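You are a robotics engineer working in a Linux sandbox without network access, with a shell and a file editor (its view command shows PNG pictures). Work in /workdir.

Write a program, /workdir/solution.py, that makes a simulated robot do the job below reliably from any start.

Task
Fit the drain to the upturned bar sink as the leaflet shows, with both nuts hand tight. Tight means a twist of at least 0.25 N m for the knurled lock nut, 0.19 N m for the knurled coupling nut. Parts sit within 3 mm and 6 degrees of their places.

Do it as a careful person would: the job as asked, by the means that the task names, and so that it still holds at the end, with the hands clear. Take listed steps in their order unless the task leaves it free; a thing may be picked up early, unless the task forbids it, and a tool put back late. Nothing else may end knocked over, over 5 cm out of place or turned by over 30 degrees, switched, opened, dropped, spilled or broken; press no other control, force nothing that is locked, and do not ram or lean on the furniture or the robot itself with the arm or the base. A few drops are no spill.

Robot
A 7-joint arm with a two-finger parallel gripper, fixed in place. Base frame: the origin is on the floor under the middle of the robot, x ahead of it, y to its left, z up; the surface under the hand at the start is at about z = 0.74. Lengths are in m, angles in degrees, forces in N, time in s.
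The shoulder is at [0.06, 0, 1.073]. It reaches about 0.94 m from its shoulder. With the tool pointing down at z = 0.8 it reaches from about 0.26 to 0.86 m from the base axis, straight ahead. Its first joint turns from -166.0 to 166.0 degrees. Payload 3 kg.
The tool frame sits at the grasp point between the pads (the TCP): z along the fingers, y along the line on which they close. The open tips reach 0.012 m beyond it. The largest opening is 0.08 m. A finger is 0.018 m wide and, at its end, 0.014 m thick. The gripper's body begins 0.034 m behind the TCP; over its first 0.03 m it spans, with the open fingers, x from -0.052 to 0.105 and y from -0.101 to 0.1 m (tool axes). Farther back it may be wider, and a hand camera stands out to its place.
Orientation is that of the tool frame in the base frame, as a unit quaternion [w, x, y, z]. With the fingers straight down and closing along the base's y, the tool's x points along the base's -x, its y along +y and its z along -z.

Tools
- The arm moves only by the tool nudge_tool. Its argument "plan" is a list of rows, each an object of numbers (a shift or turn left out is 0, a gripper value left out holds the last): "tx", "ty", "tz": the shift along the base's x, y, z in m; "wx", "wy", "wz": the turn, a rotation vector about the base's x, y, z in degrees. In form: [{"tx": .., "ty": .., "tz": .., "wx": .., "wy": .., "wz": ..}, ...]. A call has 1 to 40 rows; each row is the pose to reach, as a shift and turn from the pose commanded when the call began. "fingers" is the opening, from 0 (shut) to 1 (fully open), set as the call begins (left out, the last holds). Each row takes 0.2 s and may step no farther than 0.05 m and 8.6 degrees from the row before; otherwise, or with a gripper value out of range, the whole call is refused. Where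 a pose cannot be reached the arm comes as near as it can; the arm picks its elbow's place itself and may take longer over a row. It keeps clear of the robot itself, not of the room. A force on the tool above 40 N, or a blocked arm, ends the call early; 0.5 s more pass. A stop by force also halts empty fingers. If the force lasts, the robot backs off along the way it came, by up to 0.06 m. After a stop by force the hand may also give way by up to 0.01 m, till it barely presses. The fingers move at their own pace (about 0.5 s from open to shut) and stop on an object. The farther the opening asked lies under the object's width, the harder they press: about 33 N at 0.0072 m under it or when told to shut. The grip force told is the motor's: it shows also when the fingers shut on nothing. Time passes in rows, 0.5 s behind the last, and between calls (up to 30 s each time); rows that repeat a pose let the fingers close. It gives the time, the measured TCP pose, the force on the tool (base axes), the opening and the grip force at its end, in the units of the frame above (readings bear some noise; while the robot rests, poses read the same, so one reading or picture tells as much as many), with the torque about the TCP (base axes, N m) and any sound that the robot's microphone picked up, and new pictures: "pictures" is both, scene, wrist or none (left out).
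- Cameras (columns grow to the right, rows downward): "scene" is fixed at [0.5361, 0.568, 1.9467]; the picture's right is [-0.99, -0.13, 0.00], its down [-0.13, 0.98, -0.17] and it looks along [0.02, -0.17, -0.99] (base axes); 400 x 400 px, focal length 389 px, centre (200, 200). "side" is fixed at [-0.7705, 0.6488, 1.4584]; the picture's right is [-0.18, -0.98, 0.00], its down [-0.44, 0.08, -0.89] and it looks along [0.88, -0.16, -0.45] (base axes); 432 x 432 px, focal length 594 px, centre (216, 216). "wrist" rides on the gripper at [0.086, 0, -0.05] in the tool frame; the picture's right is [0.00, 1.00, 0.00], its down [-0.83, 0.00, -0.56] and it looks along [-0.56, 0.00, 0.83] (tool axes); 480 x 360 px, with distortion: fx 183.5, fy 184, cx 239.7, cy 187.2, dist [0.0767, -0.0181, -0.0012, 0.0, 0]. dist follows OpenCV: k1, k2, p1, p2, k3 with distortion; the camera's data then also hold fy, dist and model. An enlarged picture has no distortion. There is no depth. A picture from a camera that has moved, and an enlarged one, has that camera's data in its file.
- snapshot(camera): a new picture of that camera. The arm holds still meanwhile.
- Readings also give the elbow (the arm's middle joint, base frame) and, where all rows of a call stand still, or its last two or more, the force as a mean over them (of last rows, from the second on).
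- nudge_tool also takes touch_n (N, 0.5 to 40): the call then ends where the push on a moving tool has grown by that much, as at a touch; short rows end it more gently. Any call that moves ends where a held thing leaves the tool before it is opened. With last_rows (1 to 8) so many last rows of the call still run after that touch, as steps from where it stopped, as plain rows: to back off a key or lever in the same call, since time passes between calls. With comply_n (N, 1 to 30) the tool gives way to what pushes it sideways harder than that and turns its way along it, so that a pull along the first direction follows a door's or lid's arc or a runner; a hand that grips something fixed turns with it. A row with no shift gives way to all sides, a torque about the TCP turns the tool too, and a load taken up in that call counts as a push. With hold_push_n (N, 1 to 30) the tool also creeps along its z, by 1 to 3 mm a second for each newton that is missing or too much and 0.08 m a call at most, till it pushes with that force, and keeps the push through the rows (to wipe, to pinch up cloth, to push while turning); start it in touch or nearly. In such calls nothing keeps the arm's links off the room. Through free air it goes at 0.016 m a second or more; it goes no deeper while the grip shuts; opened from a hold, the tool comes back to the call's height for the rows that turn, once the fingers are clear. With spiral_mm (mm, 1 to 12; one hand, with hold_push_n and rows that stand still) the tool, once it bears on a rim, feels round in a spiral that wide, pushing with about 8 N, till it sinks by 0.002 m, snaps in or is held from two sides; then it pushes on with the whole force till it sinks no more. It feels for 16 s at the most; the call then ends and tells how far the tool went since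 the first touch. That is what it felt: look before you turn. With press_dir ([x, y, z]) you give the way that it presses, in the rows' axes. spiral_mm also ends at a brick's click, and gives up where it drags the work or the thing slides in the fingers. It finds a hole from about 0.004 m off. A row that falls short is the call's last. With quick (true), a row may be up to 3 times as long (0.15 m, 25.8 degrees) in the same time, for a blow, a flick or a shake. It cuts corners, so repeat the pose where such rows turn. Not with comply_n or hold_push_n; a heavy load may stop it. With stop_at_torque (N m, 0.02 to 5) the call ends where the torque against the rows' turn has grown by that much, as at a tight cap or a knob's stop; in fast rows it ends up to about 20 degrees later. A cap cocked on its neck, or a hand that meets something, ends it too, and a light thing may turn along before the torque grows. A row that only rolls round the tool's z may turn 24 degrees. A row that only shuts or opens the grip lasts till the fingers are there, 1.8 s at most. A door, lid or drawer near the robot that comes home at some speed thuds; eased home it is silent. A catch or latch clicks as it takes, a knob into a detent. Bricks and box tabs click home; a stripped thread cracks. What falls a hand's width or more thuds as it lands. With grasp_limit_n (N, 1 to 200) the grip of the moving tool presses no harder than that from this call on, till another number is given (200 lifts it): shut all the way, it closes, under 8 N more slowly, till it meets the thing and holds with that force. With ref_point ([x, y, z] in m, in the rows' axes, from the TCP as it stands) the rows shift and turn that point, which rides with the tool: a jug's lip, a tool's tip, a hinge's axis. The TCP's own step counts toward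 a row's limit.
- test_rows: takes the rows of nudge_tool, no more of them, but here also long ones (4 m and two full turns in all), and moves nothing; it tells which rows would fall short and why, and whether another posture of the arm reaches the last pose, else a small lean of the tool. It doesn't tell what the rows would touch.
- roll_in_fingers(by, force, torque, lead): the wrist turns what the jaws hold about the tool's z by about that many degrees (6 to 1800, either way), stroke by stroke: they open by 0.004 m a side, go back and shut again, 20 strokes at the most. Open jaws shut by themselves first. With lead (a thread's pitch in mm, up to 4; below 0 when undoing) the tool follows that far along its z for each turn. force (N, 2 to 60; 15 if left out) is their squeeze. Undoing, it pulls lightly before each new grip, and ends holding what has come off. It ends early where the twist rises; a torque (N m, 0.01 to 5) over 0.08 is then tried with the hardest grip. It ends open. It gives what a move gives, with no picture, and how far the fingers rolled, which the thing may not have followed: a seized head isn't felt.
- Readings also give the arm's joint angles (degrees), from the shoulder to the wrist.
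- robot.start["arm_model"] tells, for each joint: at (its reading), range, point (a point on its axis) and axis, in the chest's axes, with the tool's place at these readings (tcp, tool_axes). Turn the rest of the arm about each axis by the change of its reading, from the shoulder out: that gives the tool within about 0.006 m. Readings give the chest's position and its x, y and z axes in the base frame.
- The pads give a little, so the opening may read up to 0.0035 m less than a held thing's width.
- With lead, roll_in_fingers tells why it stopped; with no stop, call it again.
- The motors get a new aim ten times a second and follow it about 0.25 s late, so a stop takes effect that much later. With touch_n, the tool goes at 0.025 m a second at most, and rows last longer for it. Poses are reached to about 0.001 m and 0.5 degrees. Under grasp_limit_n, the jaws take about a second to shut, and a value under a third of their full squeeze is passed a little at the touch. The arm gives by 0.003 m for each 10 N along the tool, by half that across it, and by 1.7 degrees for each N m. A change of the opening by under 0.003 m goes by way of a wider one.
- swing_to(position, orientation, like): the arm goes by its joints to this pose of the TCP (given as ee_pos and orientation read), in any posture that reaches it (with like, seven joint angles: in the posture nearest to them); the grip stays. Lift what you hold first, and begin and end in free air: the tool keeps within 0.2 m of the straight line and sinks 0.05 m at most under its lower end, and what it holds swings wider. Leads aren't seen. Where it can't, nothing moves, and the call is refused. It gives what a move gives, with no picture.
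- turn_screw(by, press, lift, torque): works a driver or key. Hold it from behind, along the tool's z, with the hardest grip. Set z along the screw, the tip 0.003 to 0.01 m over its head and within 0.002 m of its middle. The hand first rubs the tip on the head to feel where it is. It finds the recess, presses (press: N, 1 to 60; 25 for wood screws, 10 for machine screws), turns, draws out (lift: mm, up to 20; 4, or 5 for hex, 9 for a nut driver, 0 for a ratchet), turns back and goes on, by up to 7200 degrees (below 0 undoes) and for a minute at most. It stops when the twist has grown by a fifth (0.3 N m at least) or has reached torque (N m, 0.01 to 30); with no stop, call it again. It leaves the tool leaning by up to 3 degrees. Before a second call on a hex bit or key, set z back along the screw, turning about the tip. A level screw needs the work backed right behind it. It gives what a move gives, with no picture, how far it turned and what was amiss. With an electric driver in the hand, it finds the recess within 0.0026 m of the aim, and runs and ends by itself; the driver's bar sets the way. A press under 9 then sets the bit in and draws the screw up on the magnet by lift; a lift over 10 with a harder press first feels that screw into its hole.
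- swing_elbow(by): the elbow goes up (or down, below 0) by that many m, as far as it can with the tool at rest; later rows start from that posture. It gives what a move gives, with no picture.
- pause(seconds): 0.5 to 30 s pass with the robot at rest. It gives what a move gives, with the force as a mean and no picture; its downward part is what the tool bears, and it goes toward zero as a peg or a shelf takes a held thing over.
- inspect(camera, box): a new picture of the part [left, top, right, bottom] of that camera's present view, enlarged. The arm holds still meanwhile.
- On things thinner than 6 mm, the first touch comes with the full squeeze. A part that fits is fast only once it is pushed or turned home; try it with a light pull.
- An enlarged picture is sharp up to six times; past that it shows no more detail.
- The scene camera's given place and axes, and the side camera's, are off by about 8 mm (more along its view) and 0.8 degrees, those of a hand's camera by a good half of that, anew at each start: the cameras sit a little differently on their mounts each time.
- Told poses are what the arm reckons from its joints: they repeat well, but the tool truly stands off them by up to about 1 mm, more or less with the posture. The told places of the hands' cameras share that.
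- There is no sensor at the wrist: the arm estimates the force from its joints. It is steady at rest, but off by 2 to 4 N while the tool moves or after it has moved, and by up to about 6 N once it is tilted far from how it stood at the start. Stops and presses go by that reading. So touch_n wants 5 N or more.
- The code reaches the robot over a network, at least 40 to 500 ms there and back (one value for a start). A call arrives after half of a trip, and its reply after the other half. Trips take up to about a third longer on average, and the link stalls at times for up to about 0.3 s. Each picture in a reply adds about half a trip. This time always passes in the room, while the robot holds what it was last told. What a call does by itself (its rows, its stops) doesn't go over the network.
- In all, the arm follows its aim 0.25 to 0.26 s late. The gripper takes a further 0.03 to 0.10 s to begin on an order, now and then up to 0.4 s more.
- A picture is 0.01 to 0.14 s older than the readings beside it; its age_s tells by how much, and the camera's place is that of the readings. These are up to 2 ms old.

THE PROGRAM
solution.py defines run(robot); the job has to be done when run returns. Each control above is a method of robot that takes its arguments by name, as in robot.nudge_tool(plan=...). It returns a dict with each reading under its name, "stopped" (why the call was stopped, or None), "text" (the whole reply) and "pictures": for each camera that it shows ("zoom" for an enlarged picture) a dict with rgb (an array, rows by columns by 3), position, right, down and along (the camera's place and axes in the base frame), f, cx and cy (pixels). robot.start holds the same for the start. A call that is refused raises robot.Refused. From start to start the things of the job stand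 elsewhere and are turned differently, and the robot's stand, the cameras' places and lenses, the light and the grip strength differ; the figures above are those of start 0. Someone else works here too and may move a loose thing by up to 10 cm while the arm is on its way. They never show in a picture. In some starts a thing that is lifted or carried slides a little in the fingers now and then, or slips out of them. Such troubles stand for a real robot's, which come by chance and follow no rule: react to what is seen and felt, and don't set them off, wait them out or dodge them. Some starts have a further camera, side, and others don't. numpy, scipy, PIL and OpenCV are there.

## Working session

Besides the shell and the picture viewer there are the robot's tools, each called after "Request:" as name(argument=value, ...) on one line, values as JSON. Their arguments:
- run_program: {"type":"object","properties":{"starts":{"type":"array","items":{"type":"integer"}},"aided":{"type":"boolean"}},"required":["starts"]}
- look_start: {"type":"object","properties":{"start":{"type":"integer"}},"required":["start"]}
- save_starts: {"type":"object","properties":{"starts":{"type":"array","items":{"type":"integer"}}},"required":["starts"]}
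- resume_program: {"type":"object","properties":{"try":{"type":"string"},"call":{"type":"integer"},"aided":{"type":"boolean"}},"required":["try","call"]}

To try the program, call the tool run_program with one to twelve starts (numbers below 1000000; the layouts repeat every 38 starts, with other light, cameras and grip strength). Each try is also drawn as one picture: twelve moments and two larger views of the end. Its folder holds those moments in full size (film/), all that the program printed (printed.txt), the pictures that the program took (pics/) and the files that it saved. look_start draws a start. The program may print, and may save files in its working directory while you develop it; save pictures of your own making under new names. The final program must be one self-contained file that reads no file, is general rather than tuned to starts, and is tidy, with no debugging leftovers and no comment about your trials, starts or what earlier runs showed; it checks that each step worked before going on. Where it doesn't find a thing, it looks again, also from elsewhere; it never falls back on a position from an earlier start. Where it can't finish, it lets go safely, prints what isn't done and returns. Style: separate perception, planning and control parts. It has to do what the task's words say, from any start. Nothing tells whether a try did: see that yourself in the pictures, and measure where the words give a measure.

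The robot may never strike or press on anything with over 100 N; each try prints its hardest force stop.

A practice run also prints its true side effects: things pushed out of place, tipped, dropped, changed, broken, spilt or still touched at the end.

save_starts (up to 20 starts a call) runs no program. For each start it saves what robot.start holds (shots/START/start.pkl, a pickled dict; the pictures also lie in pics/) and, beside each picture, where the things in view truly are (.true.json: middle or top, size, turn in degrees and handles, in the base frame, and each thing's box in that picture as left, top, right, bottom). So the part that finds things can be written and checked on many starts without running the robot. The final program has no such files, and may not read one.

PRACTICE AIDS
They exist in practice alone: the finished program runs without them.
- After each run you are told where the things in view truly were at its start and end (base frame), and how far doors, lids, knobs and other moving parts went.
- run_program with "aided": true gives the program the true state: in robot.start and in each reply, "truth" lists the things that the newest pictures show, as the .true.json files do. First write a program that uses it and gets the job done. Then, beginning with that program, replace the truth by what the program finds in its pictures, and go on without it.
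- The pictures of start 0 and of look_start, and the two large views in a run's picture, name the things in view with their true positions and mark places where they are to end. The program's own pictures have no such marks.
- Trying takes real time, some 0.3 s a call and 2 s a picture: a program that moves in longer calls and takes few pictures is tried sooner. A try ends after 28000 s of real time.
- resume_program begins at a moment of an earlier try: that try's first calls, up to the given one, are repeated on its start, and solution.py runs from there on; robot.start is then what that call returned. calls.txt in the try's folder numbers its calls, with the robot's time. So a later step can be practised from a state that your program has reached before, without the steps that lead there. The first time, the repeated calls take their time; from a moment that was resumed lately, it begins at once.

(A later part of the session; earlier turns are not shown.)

```bash
cd /workdir; ls; wc -l src/*.py; cat dev/build.sh; cat dev/ed.py; cat dev/lg.sh; cat dev/dbg.py
```

```text
dev
pics
runs
shots
solution.py
src
src_ctx2
start0
  363 src/a_shapes.py
  378 src/b_percept.py
  483 src/c_plan.py
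  139 src/d_control.py
  602 src/e_job.py
 1965 total
#!/bin/bash
# build.sh [extra files]: solution.py = src/*.py + extras
cd /workdir; cat src/*.py "$@" > solution.py; python3 -c "compile(open('solution.py').read(),'s','exec')"
def sub(path, old, new, count=1):
    s=open(path).read()
    assert s.count(old)>=1, (path, old[:60])
    open(path,'w').write(s.replace(old,new,count))
def cut(path, start, end, new):
    s=open(path).read()
    a=s.index(start); b=s.index(end,a)
    open(path,'w').write(s[:a]+new+s[b:])
A,P,C,D,J=['/workdir/src/'+n for n in ('a_shapes.py','b_percept.py','c_plan.py','d_control.py','e_job.py')]
#!/bin/bash
# lg.sh run start from to : log lines between robot times
awk -v a=$3 -v b=$4 'match($0,/^   \[[0-9]+\]/){t=substr($0,5,RLENGTH-5)+0} t>=a && t<=b' /workdir/runs/$1_start$2/log.txt | sed -e "s/nudge //; s/; the commanded.*//; s/the force on the tool changed by as much as was asked/TOUCH/; s/'//g; s/grasp_limit_n/N/; s/ j3 -\?[0-9]* *$//" | cut -c1-${5:-170}


# ---- debugging harness (development only) ----
import pickle as _pk, time as _time, traceback as _tb
np.set_printoptions(precision=1,suppress=True,linewidth=200)
_STD=('t','ee_pos','orientation','contact_force','moment','finger_gap','gripper_force','joint angles','elbow','chest position','chest axes',"joints allow a turn about the tool's z of",'mean force','stops so far')
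_log=open('log.txt','w'); _T={}; _state=dict(t=0,n=0,fitter=None); _print=print
def log(*a): _print(*a,file=_log,flush=True)
def print(*a): _print(f"[{_state['t']:.0f}]",*a); log('>>>',*a)
def _note(r):
    for t in r.get('truth',[]) or []: _T[t['name']]=t
_read=Arm.read
def _r(self,reply): _read(self,reply); self.reply=reply; _state['t']=reply['t']
Arm.read=_r
_call=Arm.call
def _traced(self,tool,**a):
    try: _call(self,tool,**a)
    finally:
        r=self.reply
        o={k:(round(v,3) if isinstance(v,float) else v) for k,v in a.items() if k not in('plan','position','orientation','like')}
        log(f"   [{r['t']:.0f}] {tool[:5]} n{len(a.get('plan',[]))} {o or ''} p{np.round(self.pose.p*1000,1)} F{np.array(r['contact_force'])} Mz{r['moment'][2]} g{self.gap*1000:.1f}/{r['gripper_force']} j3 {self.joints[2]:.0f}",' | '.join(x[:90] for x in r['text'].split('\n') if x.split(':')[0] not in _STD))
Arm.call=_traced
def show(view,items,tag=''):
    im=view.rgb[...,::-1].copy()
    for shape,pose in items:
        for p in visible_outline(view,shape,pose,2*MM)[1]: cv2.circle(im,tuple(np.round(p*8).astype(int)),5,(0,255,0),-1,cv2.LINE_AA,3)
    _state['n']+=1; cv2.imwrite(f"d{_state['n']:03d}_{tag}.jpg",im); return _state['n']
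def _desc(s):
    t=_T.get(s.shape.name); p=s.pose.p
    e='' if t is None else f" err{(p-t['centre']-(0.079*UP if s.shape is SINK else 0))*1000} ttilt {t.get('tilt')}"
    return f"{s.shape.name} fit {s.fit:.2f} col {s.colour:.2f} p{p*1000} tilt {angle_between(s.pose.axis,UP):.1f}{e}"
_depth=[0]
def _wrap(name,many):
    f=globals()[name]
    def g(view,*a,**k):
        _depth[0]+=1; t=_time.time()
        try: r=f(view,*a,**k)
        finally: _depth[0]-=1
        if _depth[0]==0:
            L=r if many else [r]; who=_tb.extract_stack()[-2].name; who=_tb.extract_stack()[-3].name if who=='look_at' else who.strip('<>')
            n=show(view,[(s.shape,s.pose) for s in L],who)
            log(f"  #{n} {who} {_time.time()-t:.1f}s scale {view.scale(L[0].pose.p)*MM if L else 0:.1f}:",('\n      ' if many else '').join(['']+[_desc(s) for s in L]))
        return r
    globals()[name]=g
for _n,_m in (('examine_both_ways',0),('examine',0),('spot_sink',0),('examine_sink',0)): _wrap(_n,_m)
def _meth(cls,name,fmt):
    f=getattr(cls,name)
    def g(self,*a,**k):
        t=_time.time(); r=f(self,*a,**k); log(f"  {name} {_time.time()-t:.1f}s",fmt(self,r,*a)); return r
    setattr(cls,name,g)
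_meth(Planner,'grasp',lambda s,r,*a:f"polar {s.polar(r.pose)*[1000,1,1000,1,1,1]} open {r.opening*1000:.0f} body {s.clearance([r.pose],BODY_POINTS)*1000:.0f}")
_meth(Planner,'placing',lambda s,r,*a:f"polar {s.polar(Pose(s.scene.sink.p,r))[3:]}")
_meth(Fitter,'try_twist',lambda s,r,*a:f"TWIST {r:.2f} yaw {[_T[n]['yaw'] for n in (s.part.name,'bar sink') if n in _T]}")
_meth(Fitter,'check_hold',lambda s,r,*a:f"held {s.held.p*1000} {s.held.axis*57.3}")
_meth(Fitter,'lower',lambda s,r,*a:f"{r} foot {s.scene.foot(s.part,s.arm.pose@s.held)*1000:.1f}")
_meth(Fitter,'measure_sink',lambda s,r,*a:f"mount {s.eye.mount.p*1000} {rotvec_of(s.eye.mount.R)} sink {s.scene.sink.p*1000}")
_sp=spot_part
def spot_part(view,*a):
    _depth[0]+=1; t=_time.time()
    try: r=_sp(view,*a)
    finally: _depth[0]-=1
    L=[s for s in r if s.score>LEAST_SCORE]
    if L: log(f"  spot {_time.time()-t:.1f}s sc {view.scale(L[0].pose.p)*MM:.1f}",'; '.join(f"{s.shape.name[-8:]} {s.fit:.2f}/{s.colour:.1f} {s.pose.p*1000} T{angle_between(s.pose.axis,UP):.0f}" for s in L))
    return r
Fitter.look_at.__defaults__=(examine,)
_meth(Planner,'setting_up',lambda s,r,*a:f"polar {s.polar(r)*[1000,1,1000,1,1,1]} tilt {tilt(a[1],r@a[2]):.0f}")
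_meth(Planner,'shoving',lambda s,r,*a:f"polar {s.polar(r[1])*[1000,1,1000,1,1,1]} slide {(r[-1].p-r[1].p)*1000}")
_meth(Fitter,'scan',lambda s,r,*a:"SCAN "+'; '.join(f"{p.name[-8:]} {x.score:.2f}" for p,x in s.scene.loose.items()))
_study=study
def study(views,part,place,reach):
    t=_time.time(); r=_study(views,part,place,reach); n=[show(v,[(part,r.pose)],'study') for v in views]
    _pk.dump(dict(views=[(v.rgb,v.camera.p,v.camera.R,v.focal,v.centre) for v in views],part=part.name,place=place,truth=_T.get(part.name)),open(f'study{n[0]:03d}.pkl','wb'))
    log(f"  #{n} STUDY {_time.time()-t:.1f}s at {place*1000} scale {views[0].scale(place)*MM:.1f}",_desc(r)); return r
_nov=novelties
def novelties(before,now,was,points):
    r=_nov(before,now,was,points); _state['n']+=1
    A,B=[sample(v.rgb,v.project(g)) for v,g in((before,was),(now,points))]
    sh=(before.shows(was.reshape(-1,3))&now.shows(points.reshape(-1,3))).reshape(points.shape[:2])
    _pk.dump(dict(A=sample(before.tone,before.project(was)),B=sample(now.tone,now.project(points)),shown=sh,grain=now.edges()[1],points=points.astype('float32'),truth=_T.get(_state['fitter'].part.name)),open(f"nov{_state['n']:03d}.pkl",'wb'))
    cv2.imwrite(f"d{_state['n']:03d}_nov.jpg",np.hstack([A,B*np.where(sh,1,.5)[...,None]])[...,::-1].astype('uint8'))
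    log(f"  #{_state['n']} NOV",'; '.join(f"{a*1000:.0f} {p*1000}" for a,p in sorted(r,key=lambda x:-x[0])[:6])); return r
_init=Fitter.__init__
def _i(self,robot): _state['fitter']=self; _init(self,robot)
Fitter.__init__=_i
_run=run
def run(robot):
    _note(robot.start)
    for tool in ('snapshot','inspect'):
        def wrapf(f):
            def g(**a):
                r=f(**a); _note(r); return r
            return g
        setattr(robot,tool,wrapf(getattr(robot,tool)))
    t=_time.time()
    try: _run(robot)
    except Exception: log(_tb.format_exc()); raise
    finally: log('real time',_time.time()-t)
```

```bash
cd /workdir; cat src/a_shapes.py src/c_plan.py
```

```text
"""Fits the drain to the upturned bar sink, in the order of the leaflet.

The parts of this file: shapes, perception, planning, control, and the job itself.
Lengths are in m and angles in degrees, unless a name or a comment says otherwise.
"""
import contextlib
import copy
import functools
import itertools
from dataclasses import dataclass

import cv2
import numpy as np
from scipy.optimize import least_squares
from scipy.spatial.transform import Rotation

MM = 0.001
UP = np.array([0.0, 0.0, 1.0])
TABLE_Z = 0.74


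class Failure(Exception):
    """A step did not work."""


class NoWay(Failure):
    """No pose or path was found; nothing has moved."""


class Slip(Failure):
    """The part has left the fingers."""


def unit(v):
    v = np.asarray(v, float)
    return v / (np.linalg.norm(v, axis=-1, keepdims=True) + 1e-12)


def turn(rotvec):
    """The matrix of a rotation vector in degrees."""
    return Rotation.from_rotvec(np.asarray(rotvec, float), degrees=True).as_matrix()


def rotvec_of(matrix):
    return Rotation.from_matrix(matrix).as_rotvec(degrees=True)


def turn_onto(a, b):
    """The shortest turn that takes direction a to direction b."""
    axis = np.cross(a, b)
    if np.linalg.norm(axis) < 1e-9:
        axis = np.cross(a, [1.0, 0.0, 0.0] if abs(a[0]) < 0.9 else [0.0, 1.0, 0.0])
    return turn(unit(axis) * angle_between(a, b))


def angle_between(a, b):
    return float(np.degrees(np.arccos(np.clip(unit(a) @ unit(b), -1, 1))))


def heading(yaw):
    return np.array([np.cos(np.radians(yaw)), np.sin(np.radians(yaw)), 0.0])


def azimuth(v):
    return float(np.degrees(np.arctan2(v[1], v[0])))


def wrap(angle):
    return (angle + 180.0) % 360.0 - 180.0


def flat(v):
    return np.array([v[0], v[1], 0.0])


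def apart(a, b):
    """The distance between two points as seen from above."""
    return float(np.hypot(a[0] - b[0], a[1] - b[1]))


@dataclass
class Pose:
    """A frame: its origin, and its axes as the columns of a matrix."""
    p: np.ndarray
    R: np.ndarray

    @property
    def axis(self):
        return self.R[:, 2]

    def to_world(self, points):
        return np.asarray(points) @ self.R.T + self.p

    def to_local(self, points):
        return (np.asarray(points) - self.p) @ self.R

    def __matmul__(self, other):
        return Pose(self.to_world(other.p), self.R @ other.R)

    def inverse(self):
        return Pose(-self.R.T @ self.p, self.R.T)

    def shifted(self, by):
        return Pose(self.p + by, self.R)

    def turned(self, rotation, about):
        return Pose(about + rotation @ (self.p - about), rotation @ self.R)


def outside(*beyond):
    """The distance from a solid, given how far beyond each of its faces the points lie."""
    beyond = np.array(beyond)
    return np.linalg.norm(beyond.clip(0), axis=0) + np.minimum(beyond.max(axis=0), 0)


def lattice(reach, step):
    axes = [np.arange(-round(r / step), round(r / step) + 1) * step for r in reach]
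    return np.stack(np.meshgrid(*axes), axis=-1).reshape(-1, 3)


def upright(point):
    return Pose(np.array(point, float), np.eye(3))


# ======================================================================================
# Shapes
# ======================================================================================

class Lathe:
    """A round thing. Its frame sits in its middle, with z along its axis.

    section: the corners of its cross-section as (radius, height over its foot) in mm.
    rims: those corners that show as edges. walls: (radius, from, to) of long outer walls.
    tint: its colour, as the logarithms of red to green, green to blue and green to the surroundings.
    """
    CELL = 0.25 * MM

    def __init__(self, name, tint, section, rims, walls=()):
        self.name, self.tint = name, np.array(tint)
        section = np.array(section, float) * MM
        self.radius, self.height = section.max(axis=0)
        self.bore = section[:, 0].min()
        self.section = section - [0, self.height / 2]
        self.rims = np.array(rims, float) * MM - [0, self.height / 2]
        self.walls = [np.array(w) * MM - [0, self.height / 2, self.height / 2] for w in walls]
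        self.solid = np.zeros((int(self.height / self.CELL) + 2, int(self.radius / self.CELL) + 2), np.uint8)
        cv2.fillPoly(self.solid, [np.round(section / self.CELL).astype(np.int32)], 1)
        self.solid = cv2.erode(self.solid, np.ones((3, 3), np.uint8), borderValue=0)

    def outline(self, eye, step):
        """Points on the edges and their directions, for an eye in the thing's own frame."""
        points, tangents = [], []
        for r, z in self.rims:
            a = np.linspace(0, 2 * np.pi, max(12, int(2 * np.pi * r / step)), endpoint=False)
            points.append(np.c_[r * np.cos(a), r * np.sin(a), np.full(len(a), z)])
            tangents.append(np.c_[-np.sin(a), np.cos(a), 0 * a])
        for r, low, high in self.walls:
            spread = np.degrees(np.arccos(min(1.0, r / (np.hypot(*eye[:2]) + 1e-9))))
            for side in (-spread, spread) if spread > 20 else ():
                z = np.arange(low, high, 1.6 * step)
                points.append(r * heading(azimuth(eye) + side) + z[:, None] * UP)
                tangents.append(np.tile(UP, (len(z), 1)))
        return np.vstack(points), np.vstack(tangents)

    def swatch(self, eye):
        """Points on the faces that the eye (own frame) sees, and the tint that they have."""
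        middles = [a + share * (b - a) for a, b in zip(self.section, np.roll(self.section, -1, axis=0))
                   for share in (0.35, 0.65) if np.linalg.norm(b - a) > 2.5 * MM]
        points = np.array([r * heading(a) + z * UP for r, z in middles for a in range(0, 360, 15)])
        return points[~self.hides(points, eye)], self.tint

    def hides(self, points, eye):
        """Which of the points (own frame) the thing hides from the eye."""
        way = unit(eye - points)
        size = np.hypot(self.radius, self.height / 2)
        nearest = -(points * way).sum(axis=1, keepdims=True)
        along = nearest + np.arange(-size, size, 0.7 * MM)
        q = points[:, None] + along[..., None] * way[:, None]
        row = np.round((q[..., 2] + self.height / 2) / self.CELL).astype(int)
        col = np.round(np.hypot(q[..., 0], q[..., 1]) / self.CELL).astype(int)
        inside = self.solid[row.clip(0, self.solid.shape[0] - 1), col.clip(0, self.solid.shape[1] - 1)]
        return ((inside > 0) & (along > 0.5 * MM)).any(axis=1)

    def extent(self, cosine):
        """How far it reaches from its middle in a direction that makes that cosine with its axis."""
        return float((self.section @ [np.sqrt(max(0.0, 1 - cosine ** 2)), cosine]).max())

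    def depth(self, axis):
        """How far its lowest point lies under its middle when its axis points that way."""
        return self.extent(-axis[2])

    def frame(self, margin=0.0):
        """Points round the thing, that far outside it."""
        return np.array([(self.radius + margin) * heading(a) + side * (self.height + margin) / 2 * UP
                         for a in range(0, 360, 20) for side in (-1, 1)])

    def distance(self, points):
        radius = self.walls[0][0] if self.walls else self.radius
        return outside(np.hypot(points[:, 0], points[:, 1]) - radius, np.abs(points[:, 2]) - self.height / 2)


class Tube(Lathe):
    """A chrome tube. Its wall mirrors what is round it, so it is told by its dark mouth where that shows."""
    MOUTH_TINT = np.array([0.15, 0.18, -0.9])

    def swatch(self, eye):
        end = np.sign(eye[2]) * self.height / 2 * UP
        if angle_between(eye - end, end) > 60:
            return super().swatch(eye)
        return np.array([end + share * self.bore * heading(a) for share in (0.35, 0.7) for a in range(0, 360, 30)]), self.MOUTH_TINT


class Block:
    """A box between two corners."""

    def __init__(self, low, high):
        self.low, self.high = np.minimum(low, high), np.maximum(low, high)

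    def hides(self, points, eye):
        way = eye - points + 1e-12
        a, b = (self.low - points) / way, (self.high - points) / way
        enter, leave = np.minimum(a, b).max(axis=1), np.maximum(a, b).min(axis=1)
        return (enter < leave) & (leave > 0) & (enter < 1)

    def distance(self, points):
        return outside(*np.maximum(self.low - points, points - self.high).T)

    def surface(self, step):
        axes = [np.linspace(a, b, int(np.ceil((b - a) / step)) + 1) for a, b in zip(self.low, self.high)]
        grid = np.stack(np.meshgrid(*axes), axis=-1).reshape(-1, 3)
        return grid[((grid == self.low) | (grid == self.high)).any(axis=1)]


def ring(name, tint, inner, outer, height):
    corners = [(inner, 0), (outer, 0), (outer, height), (inner, height)]
    return Lathe(name, tint, corners, corners)


GASKET = ring("rubber gasket", (0.1, 0.07, -0.75), 23.8, 29, 3.5)
FIBRE_RING = ring("fibre friction ring", (0.58, 0.13, -0.25), 23.8, 29, 1.9)
PRESSURE_RING = Lathe("pressure ring", (0.08, 0.08, 0.08),
                      [(23.8, 0), (29, 0), (29, 9), (24.8, 9), (23.8, 8)],
                      [(23.8, 0), (29, 0), (29, 9), (24.8, 9), (23.8, 8)])
LOCK_NUT = Lathe("knurled lock nut", (0.23, 0.48, -0.15),
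                 [(23.6, 0), (28.5, 0), (28.5, 12.2), (28, 13), (23.6, 13)],
                 [(23.6, 0.4), (28.4, 0), (28.1, 13), (23.6, 13)])
WASHER = Lathe("flanged washer", (0.05, 0.08, 0.15),
               [(11.4, 0), (13.6, 0), (14.4, 1), (14.4, 8), (18, 8), (18, 9.8), (13.8, 9.8), (13.8, 16.5),
                (12.8, 18), (11.4, 18)],
               [(11.4, 0), (13.6, 0), (18, 8), (18, 9.6), (12.8, 18), (11.4, 18)])
TAILPIECE = Tube("chrome tailpiece", (0.14, 0.15, -0.2),
                 [(14.4, 0), (17.8, 0), (17.8, 1.5), (15.9, 1.5), (15.9, 90), (14.4, 90)],
                 [(14.4, 0), (17.8, 0), (17.8, 1.5), (15.9, 90), (14.4, 90)], walls=[(15.9, 5, 87)])
COUPLING_NUT = Lathe("knurled coupling nut", (0.05, 0.06, 0.25),
                     [(19.5, 0), (24.2, 0), (24.2, 15), (23.7, 16), (16.65, 16), (16.65, 13), (19.5, 13)],
                     [(19.5, 0), (24.0, 0), (23.8, 16), (16.65, 16), (16.65, 13)])
HOLDER = ring("wooden holder", (0.17, 0.24, 0.12), 15.5, 25, 6)
RAILS_HEIGHT = 8 * MM
RAILS = Block([-14 * MM, -38 * MM, 0], [14 * MM, 38 * MM, RAILS_HEIGHT])
THIN_RINGS = (GASKET, FIBRE_RING)
WIDE_RINGS = (GASKET, FIBRE_RING, PRESSURE_RING, LOCK_NUT)
PARTS = (GASKET, FIBRE_RING, PRESSURE_RING, LOCK_NUT, WASHER, TAILPIECE, COUPLING_NUT)
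PITCH = 2.2 * MM


def top_side(part, pose):
    """The direction in which the part's top lies. The wide rings are the same from both sides."""
    return -pose.axis if part in WIDE_RINGS and pose.axis[2] < 0 else pose.axis


def tilt(part, pose):
    return angle_between(top_side(part, pose), UP)


def has_toppled(part, pose):
    return tilt(part, pose) > 40


def lies_on_its_side(part, pose):
    return 40 < tilt(part, pose) < 140


class Handling:
    """How a part is held and where it goes, in mm and N.

    width: what the fingers close on. toe: the height of the fingertips over the part's foot.
    entry: the top of what it has to pass; seat: where its foot comes to rest; both over the spud's mouth.
    """

    def __init__(self, force, width, toe, entry, seat):
        self.force = force
        self.width, self.toe, self.entry, self.seat = np.array([width, toe, entry, seat]) * MM


HANDLING = {GASKET: Handling(15, 5.2, -4.5, 0, -48),
            FIBRE_RING: Handling(8, 58, -4.5, 0, -44.5),
            PRESSURE_RING: Handling(25, 58, 1.5, 0, -42.6),
            LOCK_NUT: Handling(25, 57, 2.5, 0, -27),
            WASHER: Handling(15, 27.6, 11.5, 0, -8),
            TAILPIECE: Handling(25, 31.8, 56, 10, 1.9),
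            COUPLING_NUT: Handling(20, 48.4, 3, 92, 0)}
TIGHT_SEAT = {LOCK_NUT: -33.6 * MM, COUPLING_NUT: -8 * MM}
TIGHT_TWIST = {LOCK_NUT: 0.25, COUPLING_NUT: 0.19}
LONGEST_STROKE = {LOCK_NUT: 145, COUPLING_NUT: 70}
TRIAL_STROKE = 40


class Sink:
    """The upturned sink. Its frame sits in the mouth of the spud; the label lies toward -y."""
    name = "bar sink"
    SPUD_HEIGHT = 48 * MM
    SHOULDER = -24 * MM
    HEIGHT = 158 * MM
    BOARD_THICKNESS = 9 * MM
    SPUD = Lathe("spud", (0.1, 0.1, 0), [(15, 0), (22.7, 0), (22.7, 21.5), (18, 26), (18, 34), (18.7, 35), (18.7, 46.5),
                          (17.6, 48), (16, 48), (15, 47)], [(15, 47)])
    SPUD_MIDDLE = np.array([0, 0, -SPUD_HEIGHT / 2])
    BOWL = Block(np.array([-100, -100, -158]) * MM, np.array([100, 100, -50]) * MM)
    PATCHES = np.array([(42, 82, -55, 55, -47.4), (-82, -42, -55, 55, -47.4), (-35, 35, -75, -55, -47.7)]) * MM

    def frame(self, half):
        """Points round the spud and the bottom, out to half on each side."""
        return np.array([(x, y, -self.SPUD_HEIGHT) for x in (-half, half) for y in (-half, half)] + [(0, 0, 0.02)])

    def outline(self, eye, step):
        points, tangents = self.SPUD.outline(eye - self.SPUD_MIDDLE, step / 3)
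        points, tangents = [points + self.SPUD_MIDDLE], [tangents]
        for left, right, near, far, z in self.PATCHES:
            corners = np.array([(left, near, z), (right, near, z), (right, far, z), (left, far, z)])
            for a, b in zip(corners, np.roll(corners, -1, axis=0)):
                length = np.linalg.norm(b - a)
                along = np.arange(2 * MM, length - MM, 1.5 * step)
                points.append(a + along[:, None] * unit(b - a))
                tangents.append(np.tile(unit(b - a), (len(along), 1)))
        return np.vstack(points), np.vstack(tangents)

    def hides(self, points, eye):
        return self.SPUD.hides(points - self.SPUD_MIDDLE, eye - self.SPUD_MIDDLE) | self.BOWL.hides(points, eye)


SINK = Sink()
TIP = 12 * MM
FULL_GAP = 0.08


def finger_blocks(gap):
    """The two fingers in the tool frame."""
    blocks = []
    for side in (-1, 1):
        for x, inner, outer, low, high in ((9.5, -1.5, 14, -11, 12), (10.5, 5, 21, -22, -11), (11, 10, 27, -36, -22)):
            blocks.append(Block([-x * MM, side * (gap / 2 + inner * MM), low * MM],
                                [x * MM, side * (gap / 2 + outer * MM), high * MM]))
    return blocks


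PALM = Block(np.array([-20, -102, -100]) * MM, np.array([20, 102, -34]) * MM)
BODY_BLOCKS = (PALM,
               Block(np.array([-53, -30, -100]) * MM, np.array([-28, 30, -58]) * MM),
               Block(np.array([68, -16, -80]) * MM, np.array([106, 16, -38]) * MM),
               Block(np.array([20, -7, -102]) * MM, np.array([75, 7, -65]) * MM),
               Block(np.array([-46, -46, -260]) * MM, np.array([46, 46, -100]) * MM))


# ======================================================================================
# Planning
# ======================================================================================

def hand_axes(yaw, lean=0.0):
    """The tool's axes with the hand camera facing yaw and the fingers leaning forward that way."""
    return turn(yaw * UP) @ turn([0, -lean, 0]) @ np.diag([-1.0, 1.0, -1.0])
< truncated lines 371-623 >
...s), 4 * MM) - MM
        near = apart(start.p, goal.p) < 0.03 and np.linalg.norm(rotvec_of(goal.R @ start.R.T)) < 20
        if near and self.clearance(self.between(start, goal), points) > least:
            return self.between(start, goal)
        for z in np.arange(min(start.p[2], goal.p[2]), 1.3, 0.015):
            a, b = (self.within_reach(p.shifted((z - p.p[2]) * UP)) if z > p.p[2] else p for p in (start, goal))
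            across = [a] + [self.within_reach(pose) for pose in self.between(a, b)[:-1]] + [b]
            lowest = min(pose.to_world(points)[:, 2].min() for pose in across)
            if (lowest > self.scene.over_parts and self.clearance(across, points) > 0.018
                    and self.clears_links(np.array([self.wrist(pose) for pose in across]))):
                up, down = self.between(start, a), self.between(b, goal)
                if self.clearance(up + down, points) > least:
                    return up + across[1:] + down
        raise NoWay("there is no clear way")

    def lookout(self, start, target, height, merit):
        """A pose that high over the target for the hand camera. merit tells how good a pose's view is (0 to 1)."""
        options, points = [], hand_points(FULL_GAP)
        for spin in (0, 45, -45, 90, -90, 135, 180):
            yaw = self.bearing(target) + spin
            pose = Pose(target + height * UP + (0.064 - 0.45 * height) * heading(yaw), hand_axes(yaw))
            while self.clearance([self.within_reach(pose)], points) < 0.025:
                pose = pose.shifted(0.01 * UP)
            pose = self.within_reach(pose)
            cost = (5 * (1 - merit(pose)) + np.linalg.norm(pose.p - target) / height
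                    + abs(spin) / 400 + abs(spin - self.spin(start)) / 600)
            options.append((cost, pose))
        return self.first_reached(options, lambda pose: [pose], "there is no place to look from")

    def first_reached(self, options, poses_of, trouble):
        for _, option in sorted(options, key=lambda option: option[0]):
            if all(self.reaches(pose) for pose in poses_of(option)):
                return option
        raise NoWay(trouble)

    def grasps_from_above(self, part, pose):
        """Ways to take a part by its upper end, each with its cost. The soft gasket is taken by its wall.

        A thin ring that lies flat on the ground is only caught by the whole edge of the fingertips, so with no lean.
        """
        handling = HANDLING[part]
        axis = np.sign(pose.axis[2]) * pose.axis if abs(pose.axis[2]) < np.cos(np.radians(5)) else UP
        wall = part.radius - handling.width / 2
        grips = [(0, -wall, 6 * MM), (0, wall, 6 * MM)] if part is GASKET else [(0, 0, 14 * MM), (0.7, 0, 7 * MM)]
        grounded = part in THIN_RINGS and pose.p[2] - part.height / 2 - self.scene.ground(pose.p) < 3 * MM
        for spin, lean, (cost, aside, play) in itertools.product(self.SPINS, [0] if grounded else self.LEANS, grips):
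            R = turn_onto(UP, axis) @ hand_axes(self.bearing(pose.p) + spin, lean)
            hand = Pose(pose.p + (handling.toe + tip_depth(lean) - part.height / 2) * axis + aside * R[:, 1], R)
            hover = hand.shifted((part.height - handling.toe + 0.022) * axis)
            yield cost + abs(lean) / 10, Grasp(hand, handling.width, handling.width + play, hover, 0.0, False)

    def grasps_across(self, part, pose):
        """Ways to take a part that lies on its side or hangs on the spud, each with its cost.

        The fingers close only a little on the gasket, which they would else squash flat.
        """
        width = HANDLING[part].width if part is TAILPIECE else 2 * part.radius
        closing = width - 4 * MM if part is GASKET else 0.0
        holds = [(0, 23 * MM), (1.5, 5 * MM), (9, -22 * MM)] if part is TAILPIECE else [(0, 0.0)]
        for yaw, lean, play, (cost, along) in itertools.product(
                azimuth(pose.axis) + np.array([0, 180, 12, -12, 168, 192]), self.LEANS, (16 * MM, 8 * MM), holds):
            hold = pose.to_world(along * UP)
            ground = max(pose.p[2] - part.depth(pose.axis), self.scene.ground(hold))
            hand = Pose(flat(hold) + max(hold[2], ground + tip_depth(lean) + 1.5 * MM) * UP, hand_axes(yaw, lean))
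            cost += abs(lean) / 30 + 10 * abs(pose.axis @ hand.R[:, 1]) + (16 * MM - play) / 0.008
            yield cost, Grasp(hand, width, width + play, hand.shifted((part.radius + 0.03) * UP), closing, True)

    def tilt_left(self, part, pose, hand):
        """The least tilt that the hand, holding the part like that, can give it close over the board."""
        leans = np.radians(np.arange(-79, 41) if part is TAILPIECE else np.arange(-58, 31))
        x, _, z = pose.axis @ hand.R
        upward = -x * np.sin(leans) - z * np.cos(leans)
        return np.degrees(np.arccos(min(1.0, (np.abs(upward) if part in WIDE_RINGS else upward).max())))

    def grasp(self, start, part, pose, shunned=()):
        """The best way to take the part. shunned: hand poses that have not worked."""
        options = []
        hangs = part in WIDE_RINGS and self.scene.is_at_spud(pose) and (part is GASKET or tilt(part, pose) > 15)
        ways = self.grasps_across if hangs or lies_on_its_side(part, pose) else self.grasps_from_above
        for cost, grasp in ways(part, pose):
            hand, spin = grasp.pose, self.spin(grasp.pose)
            body_room = self.clearance([hand], BODY_POINTS) if self.overreach(hand) < 0.012 else 0
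            blocks = sum(abs(hand.R[:, 1] @ other.R[:, 1]) > 0.9 and apart(hand.p, other.p) < 0.06 for other in shunned)
            if body_room < 4 * MM or blocks > 2:
                continue
            fingers = hand.to_world(finger_points(grasp.opening))
            buried = max(0.0, -self.scene.headroom(fingers))
            room = self.scene.room(fingers + buried * UP, (part, RAILS) if part is GASKET else (part,))
            cost += (abs(spin - 30) / 150 + abs(spin - self.spin(start)) / 300 + self.overreach(hand) / 0.003
                     + 3 * max(0, 1 - room / 0.007) + 4 * max(0, 1 - body_room / 0.022) + 4 * blocks + buried / 0.002)
            if has_toppled(part, pose):
                cost += np.clip(self.tilt_left(part, pose, hand) - 8, 0, 20 if part is TAILPIECE else 180) / 2.5
            if room > 0.5 * MM and buried < 9 * MM:
                options.append((cost, grasp))
        return self.first_reached(options, lambda grasp: [grasp.pose, grasp.hover], "there is no way to take it")

    def slides(self, part, pose):
        """The directions in which a part can slide that far, each with the cost of the place that it comes to."""
        frame, scene = pose.to_world(part.frame()), self.scene
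        level, least = scene.ground(frame), min(scene.room(frame, (part,)), 4 * MM) - MM
        for yaw in np.r_[azimuth(scene.sink.R[:, 0]) + np.arange(0, 360, 30), azimuth(pose.axis), azimuth(-pose.axis)]:
            way = heading(yaw)
            swept = np.vstack([frame + share * self.SLIDE * way for share in (1 / 3, 2 / 3, 1)])
            end = pose.p + self.SLIDE * way
            if (scene.room(swept, [part]) > least and scene.within(end, Scene.TABLE, 0.035)
                    and scene.ground(end) > level.min() - 3 * MM and scene.ground(swept).max() < level.max() + MM):
                crowding = max(0.0, 0.1 - scene.room(end[None], (part,)))
                yield (crowding + 2 * max(0.0, apart(end, self.shoulder) - 0.6)) / 0.02, way

    def shoving(self, part, pose, shunned=()):
        """The open hand's way to slide a part that it cannot take to a better place, with one finger.

        The finger goes into a ring that lies flat, and behind anything else. shunned: hand poses tried before.
        """
        scene, fingers, options = self.scene, finger_points(FULL_GAP), []
        hollow = part in WIDE_RINGS and not has_toppled(part, pose)
        for (cost, way), aside in itertools.product(self.slides(part, pose), [0] if hollow else [0, -9 * MM, 9 * MM]):
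            first = 8 * MM if hollow else -part.extent(-way @ pose.axis) - 18 * MM
            tips = flat(pose.p) + aside * np.cross(UP, way) + np.linspace(first, first + self.SLIDE + 8 * MM, 4)[:, None] * way
            cost += abs(aside) / 0.009
            tips[:, 2] = min(scene.ground(np.vstack([tips, pose.p])).max(), pose.p[2]) + MM
            for spin, lean, side in itertools.product(self.SPINS, self.LEANS[:10], (-1, 1)):
                R = hand_axes(self.bearing(pose.p) + spin, lean)
                finger = flat(R @ [0, side * (FULL_GAP / 2 + 7 * MM), TIP]) - tip_depth(lean) * UP
                hands = [Pose(tip - finger, R) for tip in tips]
                strain = max(self.overreach(hands[0]), self.overreach(hands[-1]))
                if strain > 5 * MM or scene.room(hands[0].to_world(fingers), [part] if hollow else []) < 3 * MM:
                    continue
                room = min(self.clearance(hands[::3], BODY_POINTS),
                           *(scene.room(hand.to_world(fingers), [part]) for hand in hands))
                if room > 4 * MM and self.clearance(hands, fingers, [part]) > -4 * MM:
                    over = hands[0].shifted((2 * part.depth(pose.axis) + 0.025) * UP)
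                    tried = sum(apart(over.p, other.p) < 0.02 for other in shunned)
                    options.append((cost + 4 * max(0, 1 - room / 0.022) + strain / 0.003 + abs(lean) / 30 + 3 * tried,
                                    [over] + hands))
        return self.first_reached(options, list, "there is no way to take it or to shove it to a better place")

    def stands(self, part, held, gap):
        """The leans and heights at which the hand can set the held part on the ground, the most upright first.

        A tube that would fall over again is rather laid down flat, to be taken better from there.
        """
        stands = []
        for lean in range(-79, 41, 2):
            hand = Pose(np.zeros(3), hand_axes(0, lean))
            rest, left = part.depth((hand @ held).axis) - (hand @ held).p[2], tilt(part, hand @ held)
            height = max(rest, MM - hand.to_world(finger_points(gap))[:, 2].min(),
                         6 * MM - hand.to_world(BODY_POINTS)[:, 2].min())
            if height < rest + 5 * MM:
                stands.append((16 + abs(left - 90) if part is TAILPIECE and left > 16 else left, lean, height))
        return [stand[1:] for stand in sorted(stands)]

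    def setting_up(self, start, part, held, gap):
        """The hand's pose that sets a toppled part on a free spot of the board, as upright as the hand can lean."""
        scene, points, options = self.scene, hand_points(gap + 0.012), []
        stands = list(enumerate(self.stands(part, held, gap)[:18:3]))
        for spot in scene.floor(start.p, 0.8):
            crowding, radius = max(0.0, 0.11 - scene.room(spot[None] + 0.02 * UP)), apart(spot, self.shoulder)
            if not scene.within(spot, Scene.BOARD, 0.05) or crowding > 0.05 or radius > 0.76:
                continue
            for (rank, (lean, height)), swing in itertools.product(stands, (0, -30, 30, -60, -90)):
                hand = Pose(spot + height * UP, hand_axes(self.bearing(spot) + (165 if lean < 0 else 15) + swing, lean))
                room = scene.room(hand.to_world(points))
                if room > 0.02:
                    options.append((10 * rank + apart(spot, start.p) / 0.15 + abs(swing) / 60 + max(0, 2 - room / 0.03)
                                    + crowding / 0.015 + max(0.0, 0.58 - radius) / 0.04, hand))
        return self.first_reached(options, lambda hand: [hand], "there is no free spot to set it up")

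    def presenting(self, part, held, axes, target):
        """The hand's pose, with about those axes, that has the held part upright at the target."""
        axes = turn_onto(top_side(part, Pose(target, axes) @ held), UP) @ axes
        return Pose(target - axes @ held.p, axes)

    def lowest_foot(self, part, held, axes, gap):
        """How far down the axis the hand can take the part's foot."""
        handling, fingers = HANDLING[part], finger_points(gap)
        for foot in np.arange(handling.seat - 1.5 * MM, handling.entry + 0.015, MM):
            hand = self.presenting(part, held, axes, self.scene.on_axis(part, foot).p)
            if self.clearance([hand], fingers) > 0.5 * MM and self.clearance([hand], BODY_POINTS) > 3 * MM:
                return foot
        return np.inf

    def placing(self, start, part, held, gap):
        """The hand's axes for setting the held part on the spud."""
        handling, options = HANDLING[part], []
        level = self.presenting(part, held, start.R, self.scene.sink.p)
        for spin in self.SPINS:
            axes = turn((spin - self.spin(level)) * UP) @ level.R
            foot = self.lowest_foot(part, held, axes, gap)
            if np.isfinite(foot):
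                poses = [self.presenting(part, held, axes, self.scene.on_axis(part, z).p)
                         for z in (foot, handling.entry + 0.045)]
                options.append((foot / 0.003 + abs(spin - 20) / 100 + abs(spin - self.spin(start)) / 150, poses))
        return self.first_reached(options, list, "there is no way to set it on")[0].R

    def on_nut(self, part, middle, turned, back=0.0):
        """The hand on a nut that it has turned by that angle, or drawn back from there.

        The lock nut is taken from above. Over the coupling nut stands the tailpiece, so there the hand lies nearly level.
        """
        middle, yaw = middle - PITCH * turned / 360 * UP, self.bearing(middle) - turned
        if part is LOCK_NUT:
            return Pose(middle + (7.5 * MM + back) * UP, hand_axes(yaw + 105))
        return Pose(middle - (3 * MM + back) * heading(yaw - 25) + 3 * MM * UP, hand_axes(yaw + 155, -79))

    def stroke(self, part, middle):
        """The first and last angle of the longest stroke on the nut that the arm can make."""
        for length in range(LONGEST_STROKE[part], 45, -10):
            for first in (0, 10, -10, 20, 30):
                if all(self.reaches(self.on_nut(part, middle, first + share * length)) for share in (0, 0.5, 1)):
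                    return first, first + length
        raise NoWay("the hand cannot get round it")

    def pressing(self, part, pose, gap):
        """The hand's way to push the high side of a ring that hangs on the spud outward and down, with one finger."""
        mouth, high = self.scene.sink.p, -unit(flat(top_side(part, pose)))
        bearing = self.bearing(mouth)
        axes = hand_axes(bearing + wrap(2 * (azimuth(high) + 90 - bearing - 20)) / 2 + 20)
        caught = SINK.SHOULDER + part.height
        stations = [(20.3 * MM, 8 * MM), (20.3 * MM, caught), (24.2 * MM, caught - 4.5 * MM),
                    (24.2 * MM, max(HANDLING[part].seat + part.height, -0.042))]
        return [Pose(mouth + (radius - gap / 2) * high + (tips + TIP) * UP, axes) for radius, tips in stations]
```

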